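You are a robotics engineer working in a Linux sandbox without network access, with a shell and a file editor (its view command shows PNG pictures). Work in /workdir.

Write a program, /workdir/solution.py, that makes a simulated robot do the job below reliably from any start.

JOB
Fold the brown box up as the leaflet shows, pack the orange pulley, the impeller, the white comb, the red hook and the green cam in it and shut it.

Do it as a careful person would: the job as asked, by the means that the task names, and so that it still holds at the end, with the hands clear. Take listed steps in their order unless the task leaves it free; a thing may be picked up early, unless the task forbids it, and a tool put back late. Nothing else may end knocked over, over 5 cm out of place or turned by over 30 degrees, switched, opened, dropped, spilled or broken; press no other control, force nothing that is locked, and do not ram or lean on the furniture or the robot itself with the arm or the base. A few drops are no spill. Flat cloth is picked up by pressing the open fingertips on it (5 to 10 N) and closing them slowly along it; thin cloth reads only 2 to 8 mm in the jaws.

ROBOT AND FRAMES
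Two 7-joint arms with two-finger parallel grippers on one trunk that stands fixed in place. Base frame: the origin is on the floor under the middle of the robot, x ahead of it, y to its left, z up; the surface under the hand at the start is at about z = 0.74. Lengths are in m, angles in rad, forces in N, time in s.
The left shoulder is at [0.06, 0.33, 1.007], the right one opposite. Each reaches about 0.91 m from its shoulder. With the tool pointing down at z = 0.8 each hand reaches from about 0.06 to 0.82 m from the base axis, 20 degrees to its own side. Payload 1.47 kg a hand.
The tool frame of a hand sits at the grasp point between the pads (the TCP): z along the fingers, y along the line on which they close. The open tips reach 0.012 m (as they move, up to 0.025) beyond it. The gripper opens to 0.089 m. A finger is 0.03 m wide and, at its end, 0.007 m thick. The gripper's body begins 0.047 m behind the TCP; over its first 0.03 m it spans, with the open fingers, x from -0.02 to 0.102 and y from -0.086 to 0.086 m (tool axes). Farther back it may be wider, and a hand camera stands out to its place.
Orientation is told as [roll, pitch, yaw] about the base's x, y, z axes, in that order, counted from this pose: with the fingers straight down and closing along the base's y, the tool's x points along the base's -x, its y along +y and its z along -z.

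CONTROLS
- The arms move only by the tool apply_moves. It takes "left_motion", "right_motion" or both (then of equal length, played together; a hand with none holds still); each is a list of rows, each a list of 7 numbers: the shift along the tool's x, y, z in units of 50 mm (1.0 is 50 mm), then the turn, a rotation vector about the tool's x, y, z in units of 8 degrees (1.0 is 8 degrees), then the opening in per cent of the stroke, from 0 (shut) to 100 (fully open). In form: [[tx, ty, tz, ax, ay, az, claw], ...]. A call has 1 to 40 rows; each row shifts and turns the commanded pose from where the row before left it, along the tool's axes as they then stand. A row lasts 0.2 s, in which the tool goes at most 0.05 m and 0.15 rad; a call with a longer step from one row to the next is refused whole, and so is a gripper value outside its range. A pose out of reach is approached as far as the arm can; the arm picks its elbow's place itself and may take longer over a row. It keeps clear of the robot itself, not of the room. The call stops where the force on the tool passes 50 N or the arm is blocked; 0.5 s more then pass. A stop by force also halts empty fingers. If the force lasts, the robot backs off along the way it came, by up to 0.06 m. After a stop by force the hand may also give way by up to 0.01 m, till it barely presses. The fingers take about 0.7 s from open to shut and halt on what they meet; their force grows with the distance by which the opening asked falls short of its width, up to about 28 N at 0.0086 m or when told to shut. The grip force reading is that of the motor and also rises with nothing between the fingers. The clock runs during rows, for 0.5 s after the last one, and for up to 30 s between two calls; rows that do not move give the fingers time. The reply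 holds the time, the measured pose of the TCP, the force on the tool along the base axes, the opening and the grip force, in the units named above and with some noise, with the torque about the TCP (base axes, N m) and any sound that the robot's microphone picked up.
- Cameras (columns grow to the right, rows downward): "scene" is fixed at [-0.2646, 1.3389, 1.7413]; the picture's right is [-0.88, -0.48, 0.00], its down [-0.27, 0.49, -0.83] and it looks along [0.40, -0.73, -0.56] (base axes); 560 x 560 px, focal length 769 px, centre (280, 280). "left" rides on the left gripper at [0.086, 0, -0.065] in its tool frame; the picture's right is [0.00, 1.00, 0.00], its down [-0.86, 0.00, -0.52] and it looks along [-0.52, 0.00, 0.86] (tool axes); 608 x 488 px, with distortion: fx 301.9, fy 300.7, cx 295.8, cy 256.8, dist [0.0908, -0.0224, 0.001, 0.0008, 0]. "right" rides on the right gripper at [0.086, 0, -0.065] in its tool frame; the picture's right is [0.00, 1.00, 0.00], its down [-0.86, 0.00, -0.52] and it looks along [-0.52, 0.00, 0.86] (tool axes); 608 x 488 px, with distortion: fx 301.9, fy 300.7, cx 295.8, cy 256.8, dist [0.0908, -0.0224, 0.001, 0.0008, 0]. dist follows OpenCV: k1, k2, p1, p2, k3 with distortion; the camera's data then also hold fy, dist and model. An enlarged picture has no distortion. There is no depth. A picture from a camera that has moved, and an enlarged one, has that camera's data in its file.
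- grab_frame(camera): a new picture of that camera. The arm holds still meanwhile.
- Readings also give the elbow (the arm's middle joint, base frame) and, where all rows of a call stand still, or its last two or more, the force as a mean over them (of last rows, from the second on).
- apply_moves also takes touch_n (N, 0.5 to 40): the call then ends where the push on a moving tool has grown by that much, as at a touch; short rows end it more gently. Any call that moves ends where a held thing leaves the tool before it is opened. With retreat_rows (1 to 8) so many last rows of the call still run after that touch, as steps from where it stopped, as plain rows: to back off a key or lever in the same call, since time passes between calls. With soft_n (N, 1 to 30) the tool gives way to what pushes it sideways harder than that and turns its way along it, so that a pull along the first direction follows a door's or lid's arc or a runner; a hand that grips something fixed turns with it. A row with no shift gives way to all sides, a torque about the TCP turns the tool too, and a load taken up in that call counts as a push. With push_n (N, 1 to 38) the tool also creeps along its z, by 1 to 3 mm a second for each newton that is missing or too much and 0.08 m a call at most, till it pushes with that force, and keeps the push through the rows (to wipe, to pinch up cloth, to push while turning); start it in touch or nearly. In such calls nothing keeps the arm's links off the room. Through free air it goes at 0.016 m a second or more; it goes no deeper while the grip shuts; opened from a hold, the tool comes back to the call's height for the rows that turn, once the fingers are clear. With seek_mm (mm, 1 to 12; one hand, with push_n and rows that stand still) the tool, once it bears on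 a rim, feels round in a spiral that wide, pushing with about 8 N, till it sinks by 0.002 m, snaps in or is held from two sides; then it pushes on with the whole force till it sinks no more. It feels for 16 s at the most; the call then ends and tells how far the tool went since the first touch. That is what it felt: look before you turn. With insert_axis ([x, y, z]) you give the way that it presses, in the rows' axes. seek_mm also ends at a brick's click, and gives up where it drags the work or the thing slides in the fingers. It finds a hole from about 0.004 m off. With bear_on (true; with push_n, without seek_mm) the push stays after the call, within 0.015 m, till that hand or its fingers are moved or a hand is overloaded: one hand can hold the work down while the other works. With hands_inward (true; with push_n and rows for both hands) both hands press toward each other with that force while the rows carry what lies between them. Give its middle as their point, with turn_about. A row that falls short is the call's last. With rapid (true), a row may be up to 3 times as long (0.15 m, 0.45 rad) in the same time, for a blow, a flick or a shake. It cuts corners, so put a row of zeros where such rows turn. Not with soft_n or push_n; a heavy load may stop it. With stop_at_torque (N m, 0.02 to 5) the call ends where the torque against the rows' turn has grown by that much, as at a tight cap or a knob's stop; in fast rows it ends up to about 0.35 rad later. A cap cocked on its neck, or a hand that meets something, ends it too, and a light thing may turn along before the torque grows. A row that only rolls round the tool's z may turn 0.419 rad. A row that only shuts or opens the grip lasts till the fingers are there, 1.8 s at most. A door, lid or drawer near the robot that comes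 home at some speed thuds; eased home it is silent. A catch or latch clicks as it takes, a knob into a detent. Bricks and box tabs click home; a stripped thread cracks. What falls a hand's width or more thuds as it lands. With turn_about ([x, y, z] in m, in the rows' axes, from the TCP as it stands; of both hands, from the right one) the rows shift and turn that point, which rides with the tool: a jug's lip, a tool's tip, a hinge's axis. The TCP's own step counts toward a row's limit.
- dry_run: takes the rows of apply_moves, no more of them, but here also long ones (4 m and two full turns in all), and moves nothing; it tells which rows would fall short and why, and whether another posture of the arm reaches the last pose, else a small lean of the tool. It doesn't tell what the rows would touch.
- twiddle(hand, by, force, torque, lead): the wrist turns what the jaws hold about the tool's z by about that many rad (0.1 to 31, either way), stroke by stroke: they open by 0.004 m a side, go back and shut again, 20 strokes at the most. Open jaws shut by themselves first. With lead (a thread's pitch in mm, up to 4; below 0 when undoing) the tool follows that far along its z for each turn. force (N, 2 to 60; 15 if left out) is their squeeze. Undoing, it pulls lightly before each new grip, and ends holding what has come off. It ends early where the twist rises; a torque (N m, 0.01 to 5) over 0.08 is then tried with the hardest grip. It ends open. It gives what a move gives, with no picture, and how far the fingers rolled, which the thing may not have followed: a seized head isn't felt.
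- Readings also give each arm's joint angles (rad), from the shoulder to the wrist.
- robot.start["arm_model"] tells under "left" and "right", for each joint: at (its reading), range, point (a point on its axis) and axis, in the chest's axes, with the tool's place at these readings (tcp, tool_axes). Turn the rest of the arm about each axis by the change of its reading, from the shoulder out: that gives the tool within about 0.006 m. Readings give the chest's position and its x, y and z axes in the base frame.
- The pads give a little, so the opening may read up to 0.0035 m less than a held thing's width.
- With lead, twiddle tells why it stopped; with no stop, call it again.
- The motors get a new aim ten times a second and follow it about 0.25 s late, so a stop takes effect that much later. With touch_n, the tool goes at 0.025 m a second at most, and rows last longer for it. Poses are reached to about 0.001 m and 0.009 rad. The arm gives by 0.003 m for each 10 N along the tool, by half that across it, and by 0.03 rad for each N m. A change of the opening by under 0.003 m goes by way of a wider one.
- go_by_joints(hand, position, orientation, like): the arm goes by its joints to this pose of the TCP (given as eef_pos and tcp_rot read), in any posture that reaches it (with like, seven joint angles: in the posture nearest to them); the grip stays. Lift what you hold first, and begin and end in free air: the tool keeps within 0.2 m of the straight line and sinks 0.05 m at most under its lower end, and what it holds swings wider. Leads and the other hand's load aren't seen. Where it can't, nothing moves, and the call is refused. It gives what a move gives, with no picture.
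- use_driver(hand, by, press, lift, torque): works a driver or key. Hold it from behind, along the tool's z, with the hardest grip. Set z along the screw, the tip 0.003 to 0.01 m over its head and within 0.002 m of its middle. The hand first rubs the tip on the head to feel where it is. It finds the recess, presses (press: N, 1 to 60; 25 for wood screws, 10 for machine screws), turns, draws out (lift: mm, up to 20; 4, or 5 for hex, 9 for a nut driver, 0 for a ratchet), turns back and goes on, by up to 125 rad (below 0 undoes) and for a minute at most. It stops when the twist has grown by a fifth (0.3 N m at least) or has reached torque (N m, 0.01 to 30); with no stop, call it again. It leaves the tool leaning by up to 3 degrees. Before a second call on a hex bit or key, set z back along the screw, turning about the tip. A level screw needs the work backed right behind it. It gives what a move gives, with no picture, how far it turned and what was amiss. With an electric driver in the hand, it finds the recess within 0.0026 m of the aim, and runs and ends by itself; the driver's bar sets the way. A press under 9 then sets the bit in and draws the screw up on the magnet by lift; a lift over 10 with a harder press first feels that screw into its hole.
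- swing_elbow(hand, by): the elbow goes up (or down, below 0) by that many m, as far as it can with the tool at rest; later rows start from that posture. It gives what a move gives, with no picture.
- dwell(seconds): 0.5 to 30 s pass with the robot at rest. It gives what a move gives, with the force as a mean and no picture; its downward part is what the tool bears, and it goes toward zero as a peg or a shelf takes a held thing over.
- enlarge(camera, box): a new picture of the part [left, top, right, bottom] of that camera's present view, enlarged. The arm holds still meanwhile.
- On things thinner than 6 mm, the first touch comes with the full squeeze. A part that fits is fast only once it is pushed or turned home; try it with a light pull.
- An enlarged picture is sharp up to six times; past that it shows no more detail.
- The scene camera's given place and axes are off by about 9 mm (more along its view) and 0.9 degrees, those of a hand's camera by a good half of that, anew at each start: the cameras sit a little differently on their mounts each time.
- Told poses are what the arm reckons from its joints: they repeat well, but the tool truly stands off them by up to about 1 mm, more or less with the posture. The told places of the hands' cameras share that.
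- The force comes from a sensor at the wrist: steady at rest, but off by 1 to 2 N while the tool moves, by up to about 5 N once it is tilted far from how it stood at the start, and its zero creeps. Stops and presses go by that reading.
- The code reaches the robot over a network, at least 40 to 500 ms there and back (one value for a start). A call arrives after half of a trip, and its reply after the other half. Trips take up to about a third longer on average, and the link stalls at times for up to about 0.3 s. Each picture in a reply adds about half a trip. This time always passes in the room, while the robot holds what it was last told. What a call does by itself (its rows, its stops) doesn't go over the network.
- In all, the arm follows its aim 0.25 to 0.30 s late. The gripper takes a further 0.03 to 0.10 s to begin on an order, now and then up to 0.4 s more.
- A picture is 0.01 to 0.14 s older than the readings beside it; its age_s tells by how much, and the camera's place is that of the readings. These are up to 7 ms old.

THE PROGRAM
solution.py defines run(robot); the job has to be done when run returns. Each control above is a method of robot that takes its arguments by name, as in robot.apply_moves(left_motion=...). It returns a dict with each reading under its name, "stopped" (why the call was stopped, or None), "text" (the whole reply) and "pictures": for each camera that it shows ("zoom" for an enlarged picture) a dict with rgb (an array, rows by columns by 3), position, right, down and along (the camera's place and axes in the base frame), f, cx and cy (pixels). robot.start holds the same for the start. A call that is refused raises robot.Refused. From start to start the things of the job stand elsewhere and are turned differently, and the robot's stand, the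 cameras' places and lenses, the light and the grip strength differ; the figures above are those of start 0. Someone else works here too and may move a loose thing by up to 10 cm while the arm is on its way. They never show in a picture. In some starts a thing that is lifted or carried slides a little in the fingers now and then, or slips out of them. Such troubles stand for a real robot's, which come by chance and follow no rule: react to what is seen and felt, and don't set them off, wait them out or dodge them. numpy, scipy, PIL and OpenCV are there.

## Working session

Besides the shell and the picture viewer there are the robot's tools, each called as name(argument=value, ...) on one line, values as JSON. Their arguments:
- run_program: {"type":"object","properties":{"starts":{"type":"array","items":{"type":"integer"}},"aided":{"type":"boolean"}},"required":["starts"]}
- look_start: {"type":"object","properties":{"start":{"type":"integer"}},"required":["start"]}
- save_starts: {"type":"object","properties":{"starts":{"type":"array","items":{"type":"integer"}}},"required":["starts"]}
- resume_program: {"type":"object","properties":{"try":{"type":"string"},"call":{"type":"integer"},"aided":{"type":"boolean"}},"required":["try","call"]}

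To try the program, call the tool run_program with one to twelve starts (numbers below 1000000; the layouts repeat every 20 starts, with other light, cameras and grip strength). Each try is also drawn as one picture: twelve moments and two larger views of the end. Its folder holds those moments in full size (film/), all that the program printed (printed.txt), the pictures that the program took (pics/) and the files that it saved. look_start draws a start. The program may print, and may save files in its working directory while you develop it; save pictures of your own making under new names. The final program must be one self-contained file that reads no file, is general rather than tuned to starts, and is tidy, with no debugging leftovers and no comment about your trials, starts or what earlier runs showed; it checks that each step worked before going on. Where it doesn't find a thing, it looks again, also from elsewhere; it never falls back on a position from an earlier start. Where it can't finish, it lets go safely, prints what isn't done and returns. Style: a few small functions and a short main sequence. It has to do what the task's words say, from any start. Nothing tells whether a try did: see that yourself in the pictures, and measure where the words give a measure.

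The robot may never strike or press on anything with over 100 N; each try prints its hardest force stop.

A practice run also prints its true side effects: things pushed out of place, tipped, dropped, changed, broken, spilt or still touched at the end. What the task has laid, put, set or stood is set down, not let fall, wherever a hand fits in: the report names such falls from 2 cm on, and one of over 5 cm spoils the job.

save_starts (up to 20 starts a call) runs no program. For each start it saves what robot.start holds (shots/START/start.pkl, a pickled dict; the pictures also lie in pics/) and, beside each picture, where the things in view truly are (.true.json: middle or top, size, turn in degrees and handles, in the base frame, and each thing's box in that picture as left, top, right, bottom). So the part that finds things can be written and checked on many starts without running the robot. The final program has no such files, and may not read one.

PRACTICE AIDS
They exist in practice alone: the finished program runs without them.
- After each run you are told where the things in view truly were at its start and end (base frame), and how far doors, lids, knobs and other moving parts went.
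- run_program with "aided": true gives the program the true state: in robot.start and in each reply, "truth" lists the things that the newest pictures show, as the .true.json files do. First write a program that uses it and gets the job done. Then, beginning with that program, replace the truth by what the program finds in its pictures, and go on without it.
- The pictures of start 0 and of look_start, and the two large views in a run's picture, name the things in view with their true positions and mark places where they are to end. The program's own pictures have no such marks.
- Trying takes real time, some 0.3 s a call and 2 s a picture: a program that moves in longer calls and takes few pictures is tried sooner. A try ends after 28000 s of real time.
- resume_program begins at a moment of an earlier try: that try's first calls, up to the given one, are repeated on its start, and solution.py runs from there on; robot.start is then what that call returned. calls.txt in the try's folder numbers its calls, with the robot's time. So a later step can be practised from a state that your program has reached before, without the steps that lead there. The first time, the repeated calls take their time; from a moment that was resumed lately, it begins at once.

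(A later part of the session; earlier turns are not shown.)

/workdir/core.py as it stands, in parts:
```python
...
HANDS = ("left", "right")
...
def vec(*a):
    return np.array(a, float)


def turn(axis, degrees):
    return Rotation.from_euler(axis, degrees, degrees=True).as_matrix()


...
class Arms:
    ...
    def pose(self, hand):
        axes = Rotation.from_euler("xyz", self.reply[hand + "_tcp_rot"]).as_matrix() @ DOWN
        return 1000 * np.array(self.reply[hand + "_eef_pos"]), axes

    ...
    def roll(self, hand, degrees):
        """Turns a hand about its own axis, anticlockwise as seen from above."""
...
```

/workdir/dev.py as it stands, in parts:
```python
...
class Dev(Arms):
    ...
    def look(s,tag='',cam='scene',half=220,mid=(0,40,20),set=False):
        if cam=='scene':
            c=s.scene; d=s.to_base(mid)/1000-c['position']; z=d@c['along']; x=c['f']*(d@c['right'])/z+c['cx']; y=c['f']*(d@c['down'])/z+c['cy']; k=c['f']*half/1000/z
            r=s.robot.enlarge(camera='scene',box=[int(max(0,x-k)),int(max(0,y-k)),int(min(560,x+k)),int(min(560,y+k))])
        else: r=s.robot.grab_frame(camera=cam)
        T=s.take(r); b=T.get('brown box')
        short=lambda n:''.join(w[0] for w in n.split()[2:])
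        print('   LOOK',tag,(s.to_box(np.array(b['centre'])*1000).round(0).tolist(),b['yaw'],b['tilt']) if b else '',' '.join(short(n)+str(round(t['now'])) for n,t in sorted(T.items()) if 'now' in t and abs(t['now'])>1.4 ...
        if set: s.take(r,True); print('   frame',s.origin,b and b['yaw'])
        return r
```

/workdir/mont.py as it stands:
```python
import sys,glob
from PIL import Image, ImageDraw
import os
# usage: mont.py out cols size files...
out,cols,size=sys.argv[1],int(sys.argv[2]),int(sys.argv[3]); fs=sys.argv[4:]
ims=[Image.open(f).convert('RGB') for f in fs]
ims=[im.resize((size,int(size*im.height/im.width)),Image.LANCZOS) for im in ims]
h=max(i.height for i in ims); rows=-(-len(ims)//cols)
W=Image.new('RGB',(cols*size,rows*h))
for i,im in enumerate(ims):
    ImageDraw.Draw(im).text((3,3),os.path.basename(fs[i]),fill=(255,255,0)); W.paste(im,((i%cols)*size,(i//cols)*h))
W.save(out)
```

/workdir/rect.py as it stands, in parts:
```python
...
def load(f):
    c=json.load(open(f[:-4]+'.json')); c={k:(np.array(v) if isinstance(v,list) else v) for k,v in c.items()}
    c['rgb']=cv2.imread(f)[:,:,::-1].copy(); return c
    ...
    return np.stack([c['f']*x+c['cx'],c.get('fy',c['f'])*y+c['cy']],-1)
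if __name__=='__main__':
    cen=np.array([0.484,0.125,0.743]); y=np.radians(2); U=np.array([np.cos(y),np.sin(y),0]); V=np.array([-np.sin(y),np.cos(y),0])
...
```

run_program(starts=[0,9,19,27], aided=true)

```text
start 0: the program ran to its end; ended at 25 s after 17 calls; force stops 0; side effects: none; picture: runs/054_start0/film.png
truly, at the start (base frame, m): brown box middle [0.451, 0.135, 0.741], turned 33.0 degrees; orange pulley middle [0.684, -0.104, 0.748], turned -110.0 degrees; brown box inside top [0.45, 0.136, 0.743], turned 33.0 degrees; impeller middle [0.348, -0.099, 0.748], turned -176.0 degrees; white comb middle [0.577, -0.171, 0.748], turned 38.0 degrees; red hook middle [0.481, -0.138, 0.748], turned -45.0 degrees; green cam middle [0.654, -0.028, 0.748], turned -107.0 degrees; yellow plug middle [0.534, -0.276, 0.745], turned -90.0 degrees; yellow plug middle [0.534, -0.324, 0.745], turned -90.0 degrees; brown box front wall middle [0.51, 0.045, 0.741], turned to -0.0 degrees (shut 90.0, open 0.0); brown box left side middle [0.356, 0.073, 0.741], turned to -0.0 degrees (shut 90.0, open 0.0); yellow lead middle [0.424, -0.3, 0.743]; brown box wall top middle [0.527, 0.02, 0.741], turned to -0.0 degrees (shut 90.0, open 0.0); brown box back wall middle [0.391, 0.225, 0.741], turned to -0.0 degrees (shut 90.0, open 0.0); brown box right side middle [0.545, 0.197, 0.741], turned to -0.0 degrees (shut 90.0, open 0.0); brown box left front ear middle [0.416, -0.017, 0.741], turned to -0.0 degrees (shut 90.0, open 0.0)
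truly, at the end (base frame, m): brown box middle [0.451, 0.135, 0.741], turned 33.0 degrees; orange pulley middle [0.684, -0.104, 0.748], turned -110.0 degrees; brown box inside top [0.45, 0.136, 0.743], turned 33.0 degrees; impeller middle [0.348, -0.099, 0.748], turned -176.0 degrees; white comb middle [0.577, -0.171, 0.748], turned 38.0 degrees; red hook middle [0.481, -0.138, 0.748], turned -45.0 degrees; green cam middle [0.654, -0.028, 0.748], turned -107.0 degrees; brown box left front ear middle [0.416, -0.017, 0.741], turned to -0.0 degrees (shut 90.0, open 0.0); brown box inner wall middle [0.543, -0.005, 0.741], turned to -0.0 degrees (shut 90.0, open 0.0); brown box wall top middle [0.527, 0.02, 0.741], turned to -0.0 degrees (shut 90.0, open 0.0); yellow plug middle [0.534, -0.276, 0.745], turned -90.0 degrees; brown box front wall middle [0.51, 0.045, 0.741], turned to -0.0 degrees (shut 90.0, open 0.0); yellow lead middle [0.424, -0.3, 0.743]; brown box left side middle [0.356, 0.073, 0.741], turned to -0.0 degrees (shut 90.0, open 0.0); yellow plug middle [0.534, -0.324, 0.745], turned -90.0 degrees; brown box right lid wing middle [0.419, 0.371, 0.741], turned to 0.0 degrees (shut 90.0, open 0.0)
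truly, parts that move: brown box front wall turns from 90 (shut) to 0 (open) degrees: -0 at the start, -0 to -0 on the way, -0 at the end; brown box left side turns from 90 (shut) to 0 (open) degrees: -0 at the start, -0 to -0 on the way, -0 at the end; brown box wall top turns from 90 (shut) to 0 (open) degrees: -0 at the start, -0 to -0 on the way, -0 at the end; brown box back wall turns from 90 (shut) to 0 (open) degrees: -0 at the start, -0 to -0 on the way, -0 at the end; brown box right side turns from 90 (shut) to 0 (open) degrees: -0 at the start, -0 to -0 on the way, -0 at the end; brown box left front ear turns from 90 (shut) to 0 (open) degrees: -0 at the start, -0 to -0 on the way, -0 at the end; brown box left back ear turns from 90 (shut) to 0 (open) degrees: 0 at the start, 0 to 0 on the way, 0 at the end; brown box right back ear turns from 90 (shut) to 0 (open) degrees: 0 at the start, 0 to 0 on the way, 0 at the end

start 9: the program ran to its end; ended at 20 s after 17 calls; force stops 0; side effects: none; picture: runs/054_start9/film.png
truly, at the start (base frame, m): brown box middle [0.364, 0.045, 0.741], turned -5.0 degrees; orange pulley middle [0.537, -0.132, 0.748], turned 78.0 degrees; brown box inside top [0.364, 0.047, 0.743], turned -5.0 degrees; impeller middle [0.509, -0.207, 0.748], turned 32.0 degrees; white comb middle [0.393, -0.231, 0.748], turned -35.0 degrees; red hook middle [0.565, -0.004, 0.748], turned -126.0 degrees; green cam middle [0.554, 0.135, 0.748], turned -127.0 degrees; box leaflet middle [0.781, 0.197, 0.873], turned -89.0 degrees; yellow plug middle [0.484, -0.276, 0.745], turned -90.0 degrees; yellow plug middle [0.484, -0.324, 0.745], turned -90.0 degrees; brown box right lid wing middle [0.486,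 0.25, 0.741], turned to 0.0 degrees (shut 90.0, open 0.0); yellow lead middle [0.374, -0.3, 0.743]; red plug middle [0.484, -0.391, 0.745], turned -90.0 degrees; brown box right back ear middle [0.486, 0.142, 0.741], turned to 0.0 degrees (shut 90.0, open 0.0); red plug middle [0.484, -0.439, 0.745], turned -90.0 degrees; red lead middle [0.375, -0.415, 0.743]
truly, at the end (base frame, m): brown box middle [0.364, 0.045, 0.741], turned -5.0 degrees; orange pulley middle [0.537, -0.132, 0.748], turned 78.0 degrees; brown box inside top [0.364, 0.047, 0.743], turned -5.0 degrees; impeller middle [0.509, -0.207, 0.748], turned 32.0 degrees; white comb middle [0.393, -0.231, 0.748], turned -35.0 degrees; red hook middle [0.565, -0.004, 0.748], turned -126.0 degrees; green cam middle [0.554, 0.135, 0.748], turned -127.0 degrees; brown box right front ear middle [0.467, -0.072, 0.741], turned to -0.0 degrees (shut 90.0, open 0.0); brown box inner wall middle [0.349, -0.122, 0.741], turned to -0.0 degrees (shut 90.0, open 0.0); brown box wall top middle [0.352, -0.092, 0.741], turned to -0.0 degrees (shut 90.0, open 0.0); brown box front wall middle [0.354, -0.063, 0.741], turned to -0.0 degrees (shut 90.0, open 0.0); yellow plug middle [0.484, -0.276, 0.745], turned -90.0 degrees; brown box right side middle [0.477, 0.035, 0.741], turned to -0.0 degrees (shut 90.0, open 0.0); yellow lead middle [0.374, -0.3, 0.743]; yellow plug middle [0.484, -0.324, 0.745], turned -90.0 degrees; brown box left front ear middle [0.242, -0.052, 0.741], turned to -0.0 degrees (shut 90.0, open 0.0)
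truly, parts that move: brown box right lid wing turns from 90 (shut) to 0 (open) degrees: 0 at the start, 0 to 0 on the way, 0 at the end; brown box right back ear turns from 90 (shut) to 0 (open) degrees: 0 at the start, 0 to 0 on the way, 0 at the end; brown box back wall turns from 90 (shut) to 0 (open) degrees: -0 at the start, -0 to -0 on the way, -0 at the end; brown box lid turns from 90 (shut) to 0 (open) degrees: 0 at the start, 0 to 0 on the way, 0 at the end; brown box left back ear turns from 90 (shut) to 0 (open) degrees: 0 at the start, 0 to 0 on the way, 0 at the end; brown box left lid wing turns from 90 (shut) to 0 (open) degrees: 0 at the start, 0 to 0 on the way, 0 at the end; brown box lid flap turns from 90 (shut) to 0 (open) degrees: 0 at the start, 0 to 0 on the way, 0 at the end; brown box right side turns from 90 (shut) to 0 (open) degrees: -0 at the start, -0 to -0 on the way, -0 at the end

start 19: the program ran to its end; ended at 22 s after 17 calls; force stops 0; side effects: none; picture: runs/054_start19/film.png
truly, at the start (base frame, m): brown box middle [0.44, 0.177, 0.741], turned 5.0 degrees; orange pulley middle [0.309, -0.096, 0.748], turned -147.0 degrees; brown box inside top [0.44, 0.178, 0.743], turned 5.0 degrees; impeller middle [0.587, -0.146, 0.748], turned -70.0 degrees; white comb middle [0.474, -0.047, 0.748], turned 5.0 degrees; red hook middle [0.395, -0.082, 0.748], turned 52.0 degrees; green cam middle [0.461, -0.102, 0.748], turned -176.0 degrees; red plug middle [0.483, -0.341, 0.745], turned -90.0 degrees; yellow plug middle [0.483, -0.274, 0.745], turned -90.0 degrees; red plug middle [0.483, -0.389, 0.745], turned -90.0 degrees; yellow plug middle [0.483, -0.226, 0.745], turned -90.0 degrees; brown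 box front wall middle [0.449, 0.069, 0.741], turned to -0.0 degrees (shut 90.0, open 0.0); brown box left side middle [0.327, 0.167, 0.741], turned to -0.0 degrees (shut 90.0, open 0.0); brown box wall top middle [0.452, 0.039, 0.741], turned to -0.0 degrees (shut 90.0, open 0.0); brown box right side middle [0.552, 0.187, 0.741], turned to -0.0 degrees (shut 90.0, open 0.0); brown box back wall middle [0.43, 0.285, 0.741], turned to -0.0 degrees (shut 90.0, open 0.0)
truly, at the end (base frame, m): brown box middle [0.44, 0.177, 0.741], turned 5.0 degrees; orange pulley middle [0.309, -0.096, 0.748], turned -147.0 degrees; brown box inside top [0.44, 0.178, 0.743], turned 5.0 degrees; impeller middle [0.587, -0.146, 0.748], turned -70.0 degrees; white comb middle [0.474, -0.047, 0.748], turned 5.0 degrees; red hook middle [0.395, -0.082, 0.748], turned 52.0 degrees; green cam middle [0.461, -0.102, 0.748], turned -176.0 degrees; yellow plug middle [0.483, -0.226, 0.745], turned -90.0 degrees; brown box inner wall middle [0.455, 0.01, 0.741], turned to -0.0 degrees (shut 90.0, open 0.0); yellow lead middle [0.374, -0.25, 0.743]; yellow plug middle [0.483, -0.274, 0.745], turned -90.0 degrees; brown box wall top middle [0.452, 0.039, 0.741], turned to -0.0 degrees (shut 90.0, open 0.0); brown box front wall middle [0.449, 0.069, 0.741], turned to -0.0 degrees (shut 90.0, open 0.0); brown box lid flap middle [0.412, 0.485, 0.741], turned to 0.0 degrees (shut 90.0, open 0.0); brown box left front ear middle [0.337, 0.06, 0.741], turned to -0.0 degrees (shut 90.0, open 0.0); red plug middle [0.483, -0.341, 0.745], turned -90.0 degrees
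truly, parts that move: brown box front wall turns from 90 (shut) to 0 (open) degrees: -0 at the start, -0 to -0 on the way, -0 at the end; brown box left side turns from 90 (shut) to 0 (open) degrees: -0 at the start, -0 to -0 on the way, -0 at the end; brown box wall top turns from 90 (shut) to 0 (open) degrees: -0 at the start, -0 to -0 on the way, -0 at the end; brown box right side turns from 90 (shut) to 0 (open) degrees: -0 at the start, -0 to -0 on the way, -0 at the end; brown box back wall turns from 90 (shut) to 0 (open) degrees: -0 at the start, -0 to -0 on the way, -0 at the end; brown box left back ear turns from 90 (shut) to 0 (open) degrees: 0 at the start, 0 to 0 on the way, 0 at the end; brown box left front ear turns from 90 (shut) to 0 (open) degrees: -0 at the start, -0 to -0 on the way, -0 at the end; brown box right back ear turns from 90 (shut) to 0 (open) degrees: 0 at the start, 0 to 0 on the way, 0 at the end

start 27: the program ran to its end; ended at 25 s after 17 calls; force stops 0; side effects: none; picture: runs/054_start27/film.png
truly, at the start (base frame, m): brown box middle [0.488, 0.058, 0.741], turned -26.0 degrees; orange pulley middle [0.452, -0.194, 0.748], turned -76.0 degrees; brown box inside top [0.489, 0.059, 0.743], turned -26.0 degrees; impeller middle [0.594, -0.224, 0.748], turned -89.0 degrees; white comb middle [0.693, -0.187, 0.748], turned 117.0 degrees; red hook middle [0.614, -0.134, 0.748], turned 87.0 degrees; green cam middle [0.673, -0.047, 0.748], turned 143.0 degrees; brown box left side middle [0.387, 0.108, 0.741], turned to -0.0 degrees (shut 90.0, open 0.0); brown box left back ear middle [0.434, 0.204, 0.741], turned to 0.0 degrees (shut 90.0, open 0.0); brown box back wall middle [0.536,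 0.155, 0.741], turned to -0.0 degrees (shut 90.0, open 0.0); yellow lead middle [0.424, -0.35, 0.743]; yellow plug middle [0.534, -0.326, 0.745], turned -90.0 degrees; brown box left front ear middle [0.339, 0.011, 0.741], turned to -0.0 degrees (shut 90.0, open 0.0); brown box inner wall middle [0.414, -0.093, 0.741], turned to -0.0 degrees (shut 90.0, open 0.0); brown box front wall middle [0.441, -0.039, 0.741], turned to -0.0 degrees (shut 90.0, open 0.0); brown box left lid wing middle [0.491, 0.296, 0.741], turned to 0.0 degrees (shut 90.0, open 0.0)
truly, at the end (base frame, m): brown box middle [0.488, 0.058, 0.741], turned -26.0 degrees; orange pulley middle [0.452, -0.194, 0.748], turned -76.0 degrees; brown box inside top [0.489, 0.059, 0.743], turned -26.0 degrees; impeller middle [0.594, -0.224, 0.748], turned -89.0 degrees; white comb middle [0.693, -0.187, 0.748], turned 117.0 degrees; red hook middle [0.614, -0.134, 0.748], turned 87.0 degrees; green cam middle [0.673, -0.047, 0.748], turned 143.0 degrees; brown box inner wall middle [0.414, -0.093, 0.741], turned to -0.0 degrees (shut 90.0, open 0.0); brown box wall top middle [0.427, -0.066, 0.741], turned to -0.0 degrees (shut 90.0, open 0.0); brown box front wall middle [0.441, -0.039, 0.741], turned to -0.0 degrees (shut 90.0, open 0.0); brown box right front ear middle [0.542, -0.089, 0.741], turned to -0.0 degrees (shut 90.0, open 0.0); brown box left front ear middle [0.339, 0.011, 0.741], turned to -0.0 degrees (shut 90.0, open 0.0); brown box right side middle [0.59, 0.008, 0.741], turned to -0.0 degrees (shut 90.0, open 0.0); yellow plug middle [0.534, -0.326, 0.745], turned -90.0 degrees; yellow lead middle [0.424, -0.35, 0.743]; brown box left side middle [0.387, 0.108, 0.741], turned to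 -0.0 degrees (shut 90.0, open 0.0)
truly, parts that move: brown box left side turns from 90 (shut) to 0 (open) degrees: -0 at the start, -0 to -0 on the way, -0 at the end; brown box left back ear turns from 90 (shut) to 0 (open) degrees: 0 at the start, 0 to 0 on the way, 0 at the end; brown box back wall turns from 90 (shut) to 0 (open) degrees: -0 at the start, -0 to -0 on the way, -0 at the end; brown box left front ear turns from 90 (shut) to 0 (open) degrees: -0 at the start, -0 to -0 on the way, -0 at the end; brown box inner wall turns from 90 (shut) to 0 (open) degrees: -0 at the start, -0 to -0 on the way, -0 at the end; brown box front wall turns from 90 (shut) to 0 (open) degrees: -0 at the start, -0 to -0 on the way, -0 at the end; brown box left lid wing turns from 90 (shut) to 0 (open) degrees: 0 at the start, 0 to 0 on the way, 0 at the end; brown box lid turns from 90 (shut) to 0 (open) degrees: 0 at the start, 0 to 0 on the way, 0 at the end
```

```bash
cd /workdir; python mont.py pics/a.png 5 400 runs/054_start0/pics/0??_{left,right}.png runs/054_start9/pics/0??_{left,right}.png runs/054_start19/pics/0??_{left,right}.png runs/054_start27/pics/0??_{left,right}.png; ls runs/054_start0/pics
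```

```text
000_left.json
000_left.png
000_right.json
000_right.png
000_scene.json
000_scene.png
002_left.json
002_left.png
003_right.json
003_right.png
008_left.json
008_left.png
011_right.json
011_right.png
016_right.json
016_right.png
021_right.json
021_right.png
```

View /workdir/pics/a.png

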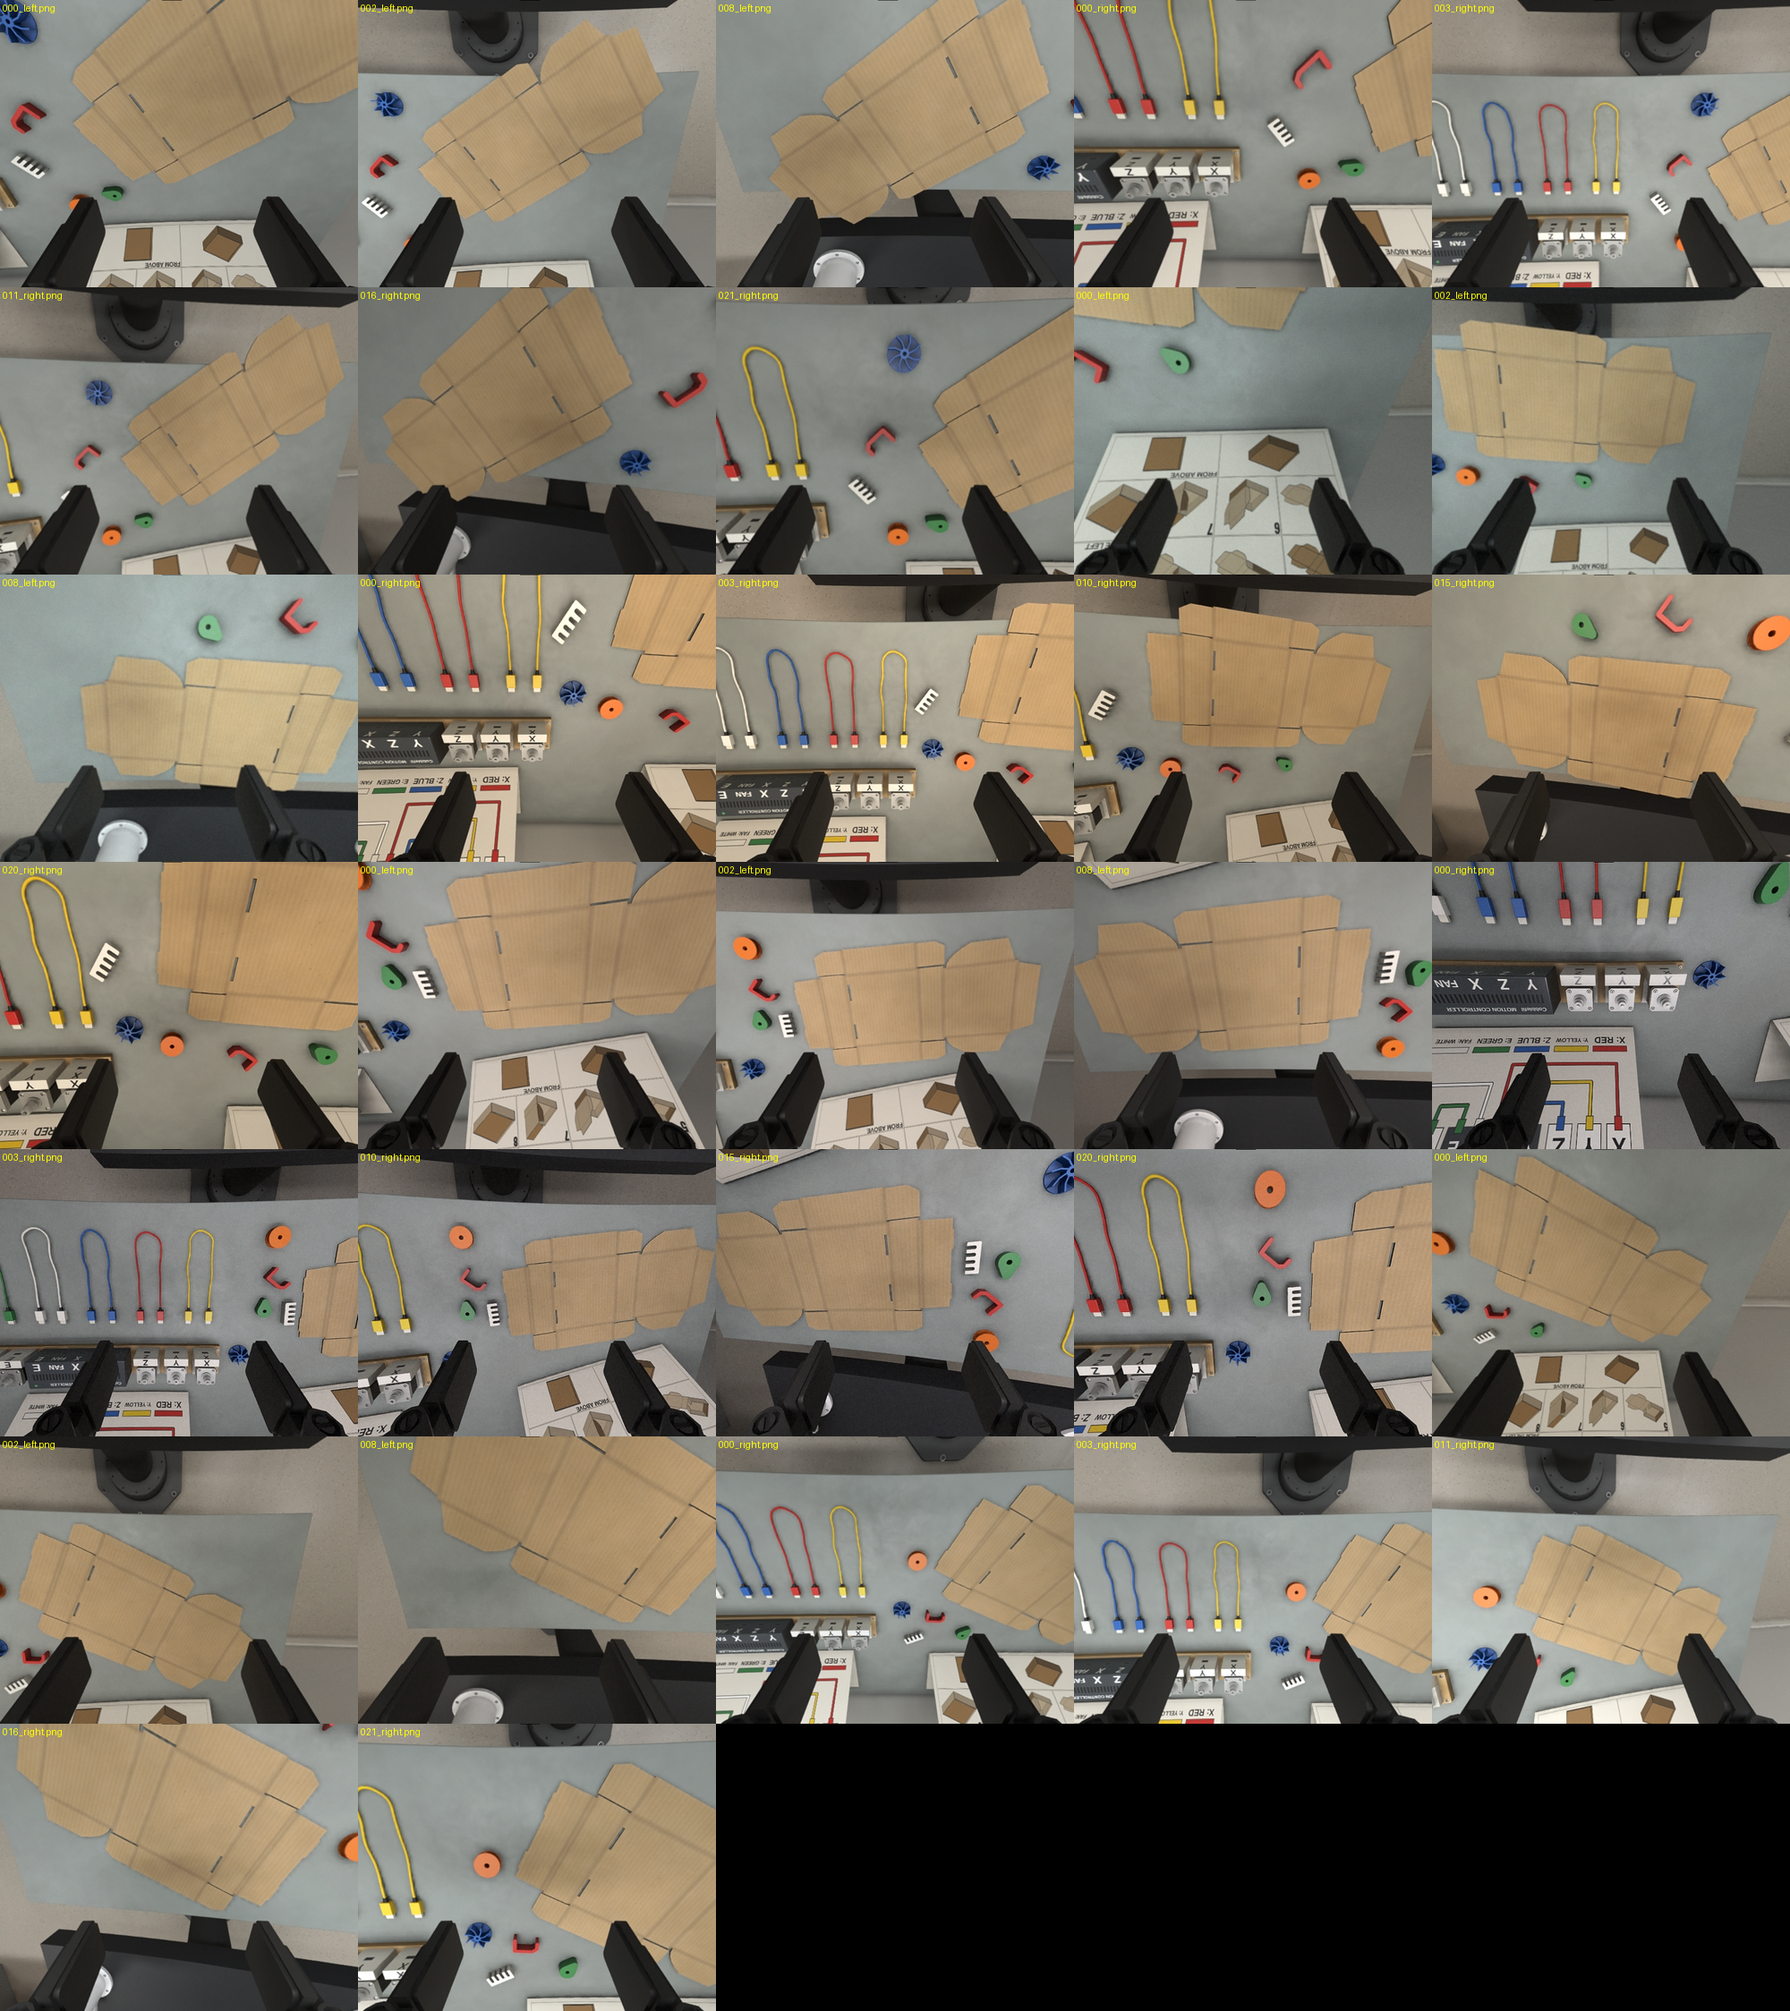

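```bash
cd /workdir
cat > vision.py <<'E'
from core import *
import cv2
from scipy.ndimage import map_coordinates
from scipy.optimize import least_squares

TABLE = 740
Panel = namedtuple("Panel", "parent out hinge outline")


def both_halves(*half):
    return [*half, *[(-u, v) for u, v in half[::-1]]]


def blank():
    """The flat box as a tree of panels, each with the way out over its crease and the crease's distance."""
    panels = {
        "base": Panel(None, V, 0, both_halves((86.5, -81.5), (86.5, 81.5))),
        "front": Panel("base", -V, 81.5, both_halves((86.5, -81.5), (86.5, -134.5))),
        "rim": Panel("front", -V, 134.5, both_halves((84, -134.5), (84, -141.3))),
        "inner": Panel("rim", -V, 141.3, both_halves((81.5, -141.3), (81.5, -191.5))),
        "back": Panel("base", V, 81.5, both_halves((86.5, 81.5), (86.5, 134.5))),
        "lid": Panel("back", V, 134.5, both_halves((82, 134.5), (82, 288))),
        "flap": Panel("lid", V, 288, both_halves((77, 288), (65, 332)))}
    ear = [(89.5, 78.5), (137.5, 78.5), (137.5, 117.5), (127.5, 137.5), (89.5, 137.5)]
    wing = [(82, 140.5), (90, 142.5), (101, 149.5), (110, 160.5), (126.5, 191.5), (126.5, 264), (82, 281)]
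    for s in (-1, 1):
        side = [(86.5 * s, -78.5), (139.5 * s, -78.5), (139.5 * s, 78.5), (86.5 * s, 78.5)]
        panels["side", s] = Panel("base", s * U, 86.5, side)
        panels["wing", s] = Panel("lid", s * U, 82, vec(*wing) * (s, 1))
        panels["tab", s] = Panel("inner", -V, 0, [(32 * s, -191), (66 * s, -191), (66 * s, -194.3), (32 * s, -194.3)])
        for e in (-1, 1):
            panels["ear", s, e] = Panel(("side", s), e * V, 78.5, vec(*ear) * (s, e))
    return panels


PANELS = blank()


def slabs(folds):
    """The corners of each panel in the frame of the box, with the creases bent by these angles."""
    places, corners = {None: (np.eye(3), np.zeros(3))}, []
    for name, (parent, out, hinge, outline) in PANELS.items():
        bend = Rotation.from_rotvec(np.cross(out, Z) * folds.get(name, 0), degrees=True).as_matrix()
        pivot, (rotation, shift) = hinge * out + 1.5 * Z, places[parent]
        rotation, shift = places[name] = rotation @ bend, shift + rotation @ (pivot - bend @ pivot)
        corners.append(vec(*[(u, v, z) for z in (0, 3) for u, v in outline]) @ rotation.T + shift)
    return corners


def placed(points, pose):
    return points @ turn("z", pose[2]).T + (pose[0], pose[1], TABLE)


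class View:
    """A picture of a hand's camera, freed of distortion. The mount is the camera's offset from its told place."""

    def __init__(self, shot, mount):
        self.lens = np.array([[shot["f"], 0, shot["cx"]], [0, shot["fy"], shot["cy"]], [0, 0, 1]])
        self.rgb = cv2.undistort(shot["rgb"], self.lens, np.array(shot["dist"])).astype(np.float32)
        self.position, self.mount = 1000 * np.array(shot["position"]), mount
        self.axes = np.array([shot["right"], shot["down"], shot["along"]])
        smooth = cv2.GaussianBlur(self.rgb, (0, 0), 0.8) + 4
        self.warmth = np.log(smooth[..., 0] / smooth[..., 2])
        self.light = smooth.max(axis=2)
        self.clear = cv2.erode(np.float32(self.light > 55), np.ones((5, 5)))

    def project(self, points):
        spin = Rotation.from_rotvec(self.mount[3:], degrees=True).as_matrix()
        rays = ((points - self.position) @ self.axes.T + self.mount[:3]) @ (self.lens @ spin).T
        return rays[..., :2] / np.maximum(rays[..., 2:], 20)

    def silhouette(self, corners):
        mask = np.zeros(self.light.shape, np.float32)
        for slab in corners:
            cv2.fillConvexPoly(mask, cv2.convexHull(np.int32(16 * self.project(slab))), 1, shift=4)
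        return mask

    def outline(self, corners):
        """Spots along the box's outline, each as two corners and a share of the way, and the outward normals."""
        spots, first, flat = [], 0, self.project(np.vstack(corners))
        for slab in corners:
            ring = first + cv2.convexHull(np.float32(flat[first:first + len(slab)]), returnPoints=False)[:, 0]
            for a, b in zip(ring, np.roll(ring, -1)):
                length = min(np.linalg.norm(flat[b] - flat[a]), 600)
                spots += [(a, b, step / length) for step in np.arange(3, length - 3, 5)]
            first += len(slab)
        spots = np.array(spots)
        along = flat[spots[:, 1].astype(int)] - flat[spots[:, 0].astype(int)]
        normals = along[:, ::-1] * (1, -1) / np.linalg.norm(along, axis=1, keepdims=True)
        beyond = self.project(points_at(spots, corners))[:, None] + vec(2, 4, 6)[:, None] * normals[:, None]
        free = sample(self.silhouette(corners), beyond).max(axis=1) < 0.5
        return spots[free], normals[free]

    def edges(self, pixels, normals, reach):
        """Along each normal, how far out the card ends (nan if it doesn't), and whether that spot is in view."""
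        steps = np.arange(-reach - 2, reach + 2.1, 0.5)
        lines = pixels[:, None] + steps[:, None] * normals[:, None]
        warmth = sample(self.warmth, lines)
        drop = warmth[:, :-8] - warmth[:, 8:]
        best = (drop - 0.01 * abs(steps[4:-4])).argmax(axis=1)[:, None]
        slope = np.maximum(-np.gradient(warmth, axis=1), 0) ** 2 * (abs(np.arange(len(steps)) - 4 - best) <= 4)
        offsets = (slope * steps).sum(axis=1) / (slope.sum(axis=1) + 1e-9)
        seen = sample(self.clear, lines[:, ::4]).min(axis=1) > 0.5
        return np.where(seen & (drop.max(axis=1) > 0.2), offsets, np.nan), seen


def sample(image, pixels):
    return map_coordinates(image, [pixels[..., 1], pixels[..., 0]], order=1)


def points_at(spots, corners):
    corners, share = np.vstack(corners), spots[:, 2:]
    return (1 - share) * corners[spots[:, 0].astype(int)] + share * corners[spots[:, 1].astype(int)]


def search(views, folds, pose, span):
    """The pose within span (mm, mm, degrees) of this one at which most of the outline parts card from table."""
    shifts = np.stack(np.meshgrid(*[np.arange(-s, s + 1, 8) for s in span[:2]], [0]), -1).reshape(-1, 1, 3)
    best = []
    for yaw in pose[2] + np.arange(-span[2], span[2] + 1, 3):
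        corners, score = [placed(slab, (*pose[:2], yaw)) for slab in slabs(folds)], 0
        for view in views:
            spots, normals = (a[::2] for a in view.outline(corners))
            pixels = view.project(points_at(spots, corners) + shifts)
            inside, outside = pixels - 6 * normals, pixels + 6 * normals
            drop = np.clip(sample(view.warmth, inside) - sample(view.warmth, outside), -0.4, 0.4)
            score = score + (drop * sample(view.clear, inside) * sample(view.clear, outside)).sum(axis=1)
        best.append((score.max(), *(pose[:2] + shifts[score.argmax(), 0, :2]), yaw))
    return vec(*max(best)[1:])


def fit(views, folds, pose, loose=(), mounts=()):
    """Fits the pose, the loose creases and the given mounts to the card's edges. Also tells the share that fits."""
    start = np.concatenate([pose, [folds.get(name, 0) for name in loose], *mounts])
    spread = np.concatenate([(8, 8, 3), [10] * len(loose), *[(3, 3, 3, 0.3, 0.3, 0.3)] * len(mounts)])
    folds, values = dict(folds), start

    def shape(values):
        folds.update(zip(loose, values[3:]))
        for mount, offset in zip(mounts, values[3 + len(loose):].reshape(-1, 6)):
            mount[:] = offset
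        return [placed(slab, values) for slab in slabs(folds)]

    def misses(values):
        corners = shape(values)
        gaps = [((view.project(points_at(spots, corners)) - goals) * normals).sum(axis=1)
                for view, spots, normals, goals in matches]
        return np.concatenate([*gaps, 0.3 * (values - start) / spread])

    for reach in (12, 8, 4, 2):
        corners, matches, in_view = shape(values), [], 0
        for view in views:
            spots, normals = view.outline(corners)
            pixels = view.project(points_at(spots, corners))
            offsets, seen = view.edges(pixels, normals, reach)
            found, in_view = np.isfinite(offsets), in_view + seen.sum()
            matches.append((view, spots[found], normals[found], (pixels + offsets[:, None] * normals)[found]))
        result = least_squares(misses, values, x_scale=spread, loss="cauchy", f_scale=reach / 4, max_nfev=8)
        values = result.x
    gaps = misses(values)[:-len(values)]
    return values[:3], folds, (abs(gaps) < 2).sum() / max(in_view, 40)
E
cat > tv.py <<'E'
import pickle,sys,time
from vision import *
np.set_printoptions(precision=2,suppress=True,linewidth=200)
def draw(view,folds,pose):
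    im=view.rgb.astype(np.uint8).copy(); im=cv2.resize(im,None,fx=2,fy=2,interpolation=cv2.INTER_CUBIC)
    corners=[placed(s,pose) for s in slabs(folds)]; sp,n=view.outline(corners); px=view.project(points_at(sp,corners)); off,seen=view.edges(px,n,4)
    for p,k,o,s in zip(px,n,off,seen):
        col=(0,0,255) if not s else (255,0,0) if not np.isfinite(o) else (0,255,0) if abs(o)<1.5 else (255,255,0)
        q=np.int32(np.clip(2*p+1,-9999,9999)); cv2.circle(im,tuple(q.tolist()),1,col,-1)
        if np.isfinite(o): cv2.line(im,tuple(q.tolist()),tuple(np.int32(q+k*o*10).tolist()),col,1)
    return im
if __name__=='__main__':
  for k in (0,9,19,27):
    S=pickle.load(open(f'runs/054_start{k}/shots.pkl','rb')); M={h:np.zeros(6) for h in HANDS}
    vs=[View(p,M[h]) for h,p,t in S]; use=[vs[i] for i in (0,2,3,4)]
    b=[t for t in S[0][2] if t['name']=='brown box'][0]
    t=time.time(); p=search([vs[0],vs[3]],{},vec(440,120,0),(160,160,45)); t1=time.time()
    p1,_,q=fit(use,{},p,mounts=list(M.values()))
    print(k,b['centre'],b['yaw'],p,p1,round(q,2),M,round(t1-t,1),round(time.time()-t1,1))
    for v in vs: r=fit([v],{},p1); print('    ',r[0]-p1,round(r[2],2))
    if k==19: cv2.imwrite('pics/a.png',np.vstack([np.hstack([draw(v,{},p1) for v in use[i:i+2]]) for i in (0,2)])[:,:,::-1])
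E
python tv.py
```

```text
0 [0.451, 0.135, 0.741] 33.0 [448. 136.  33.] [451.19 134.32  33.03] 1.0 {'left': array([ 2.83,  1.91, -6.25, -0.01, -0.3 , -0.44]), 'right': array([-2.27,  1.74, -5.05, -0.08,  0.29, -0.34])} 2.4 0.4
     [0.01 0.1  0.01] 1.0
     [ 2.2  -1.05 -0.08] 1.0
     [-0.01  0.04 -0.02] 1.0
     [ 0.07 -0.13  0.03] 0.99
     [-0.02 -0.06 -0.02] 0.99
     [ 1.79 -0.33 -0.07] 1.0
9 [0.364, 0.045, 0.741] -5.0 [368.  48.  -6.] [363.92  46.27  -5.52] 1.0 {'left': array([-5.45, -0.13,  7.25, -0.2 ,  0.25, -0.48]), 'right': array([ 8.35,  4.58, -0.83,  0.64, -0.18, -0.32])} 2.0 0.4
     [0.09 0.89 0.05] 0.99
     [ 1.78 -1.83  0.04] 1.0
     [ 0.03  0.72 -0.01] 0.98
     [-0.02 -0.54  0.01] 1.0
     [-0.06 -0.48 -0.05] 0.99
     [ 0.65 -1.52  0.05] 1.0
19 [0.44, 0.177, 0.741] 5.0 [448. 176.   6.] [439.08 176.86   5.77] 1.0 {'left': array([-0.7 ,  1.21,  7.81, -0.32,  0.06,  0.52]), 'right': array([ 5.77,  2.34, 11.62, -0.15,  0.12,  0.66])} 1.9 0.4
     [-0.    0.27  0.03] 1.0
     [-4.74 -1.14  0.02] 1.0
     [-0.06  0.16 -0.04] 1.0
     [ 0.12 -0.86  0.04] 1.0
     [ 0.02 -0.25  0.01] 0.99
     [-1.93 -2.11  0.03] 0.99
27 [0.488, 0.058, 0.741] -26.0 [496.  56. -27.] [487.5   57.76 -26.13] 0.99 {'left': array([-7.33,  1.43, -7.23, -0.7 ,  0.44,  0.57]), 'right': array([-0.25,  2.26,  0.39, -0.5 ,  0.18, -0.03])} 2.1 0.4
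     [ 0.05  0.38 -0.04] 1.0
     [ 0.18 -0.96  0.04] 1.0
     [ 0.04  0.29 -0.04] 0.99
     [-0.03 -0.3   0.06] 1.0
     [-0.03 -0.13  0.03] 0.98
     [ 0.46 -0.61  0.  ] 0.99
```

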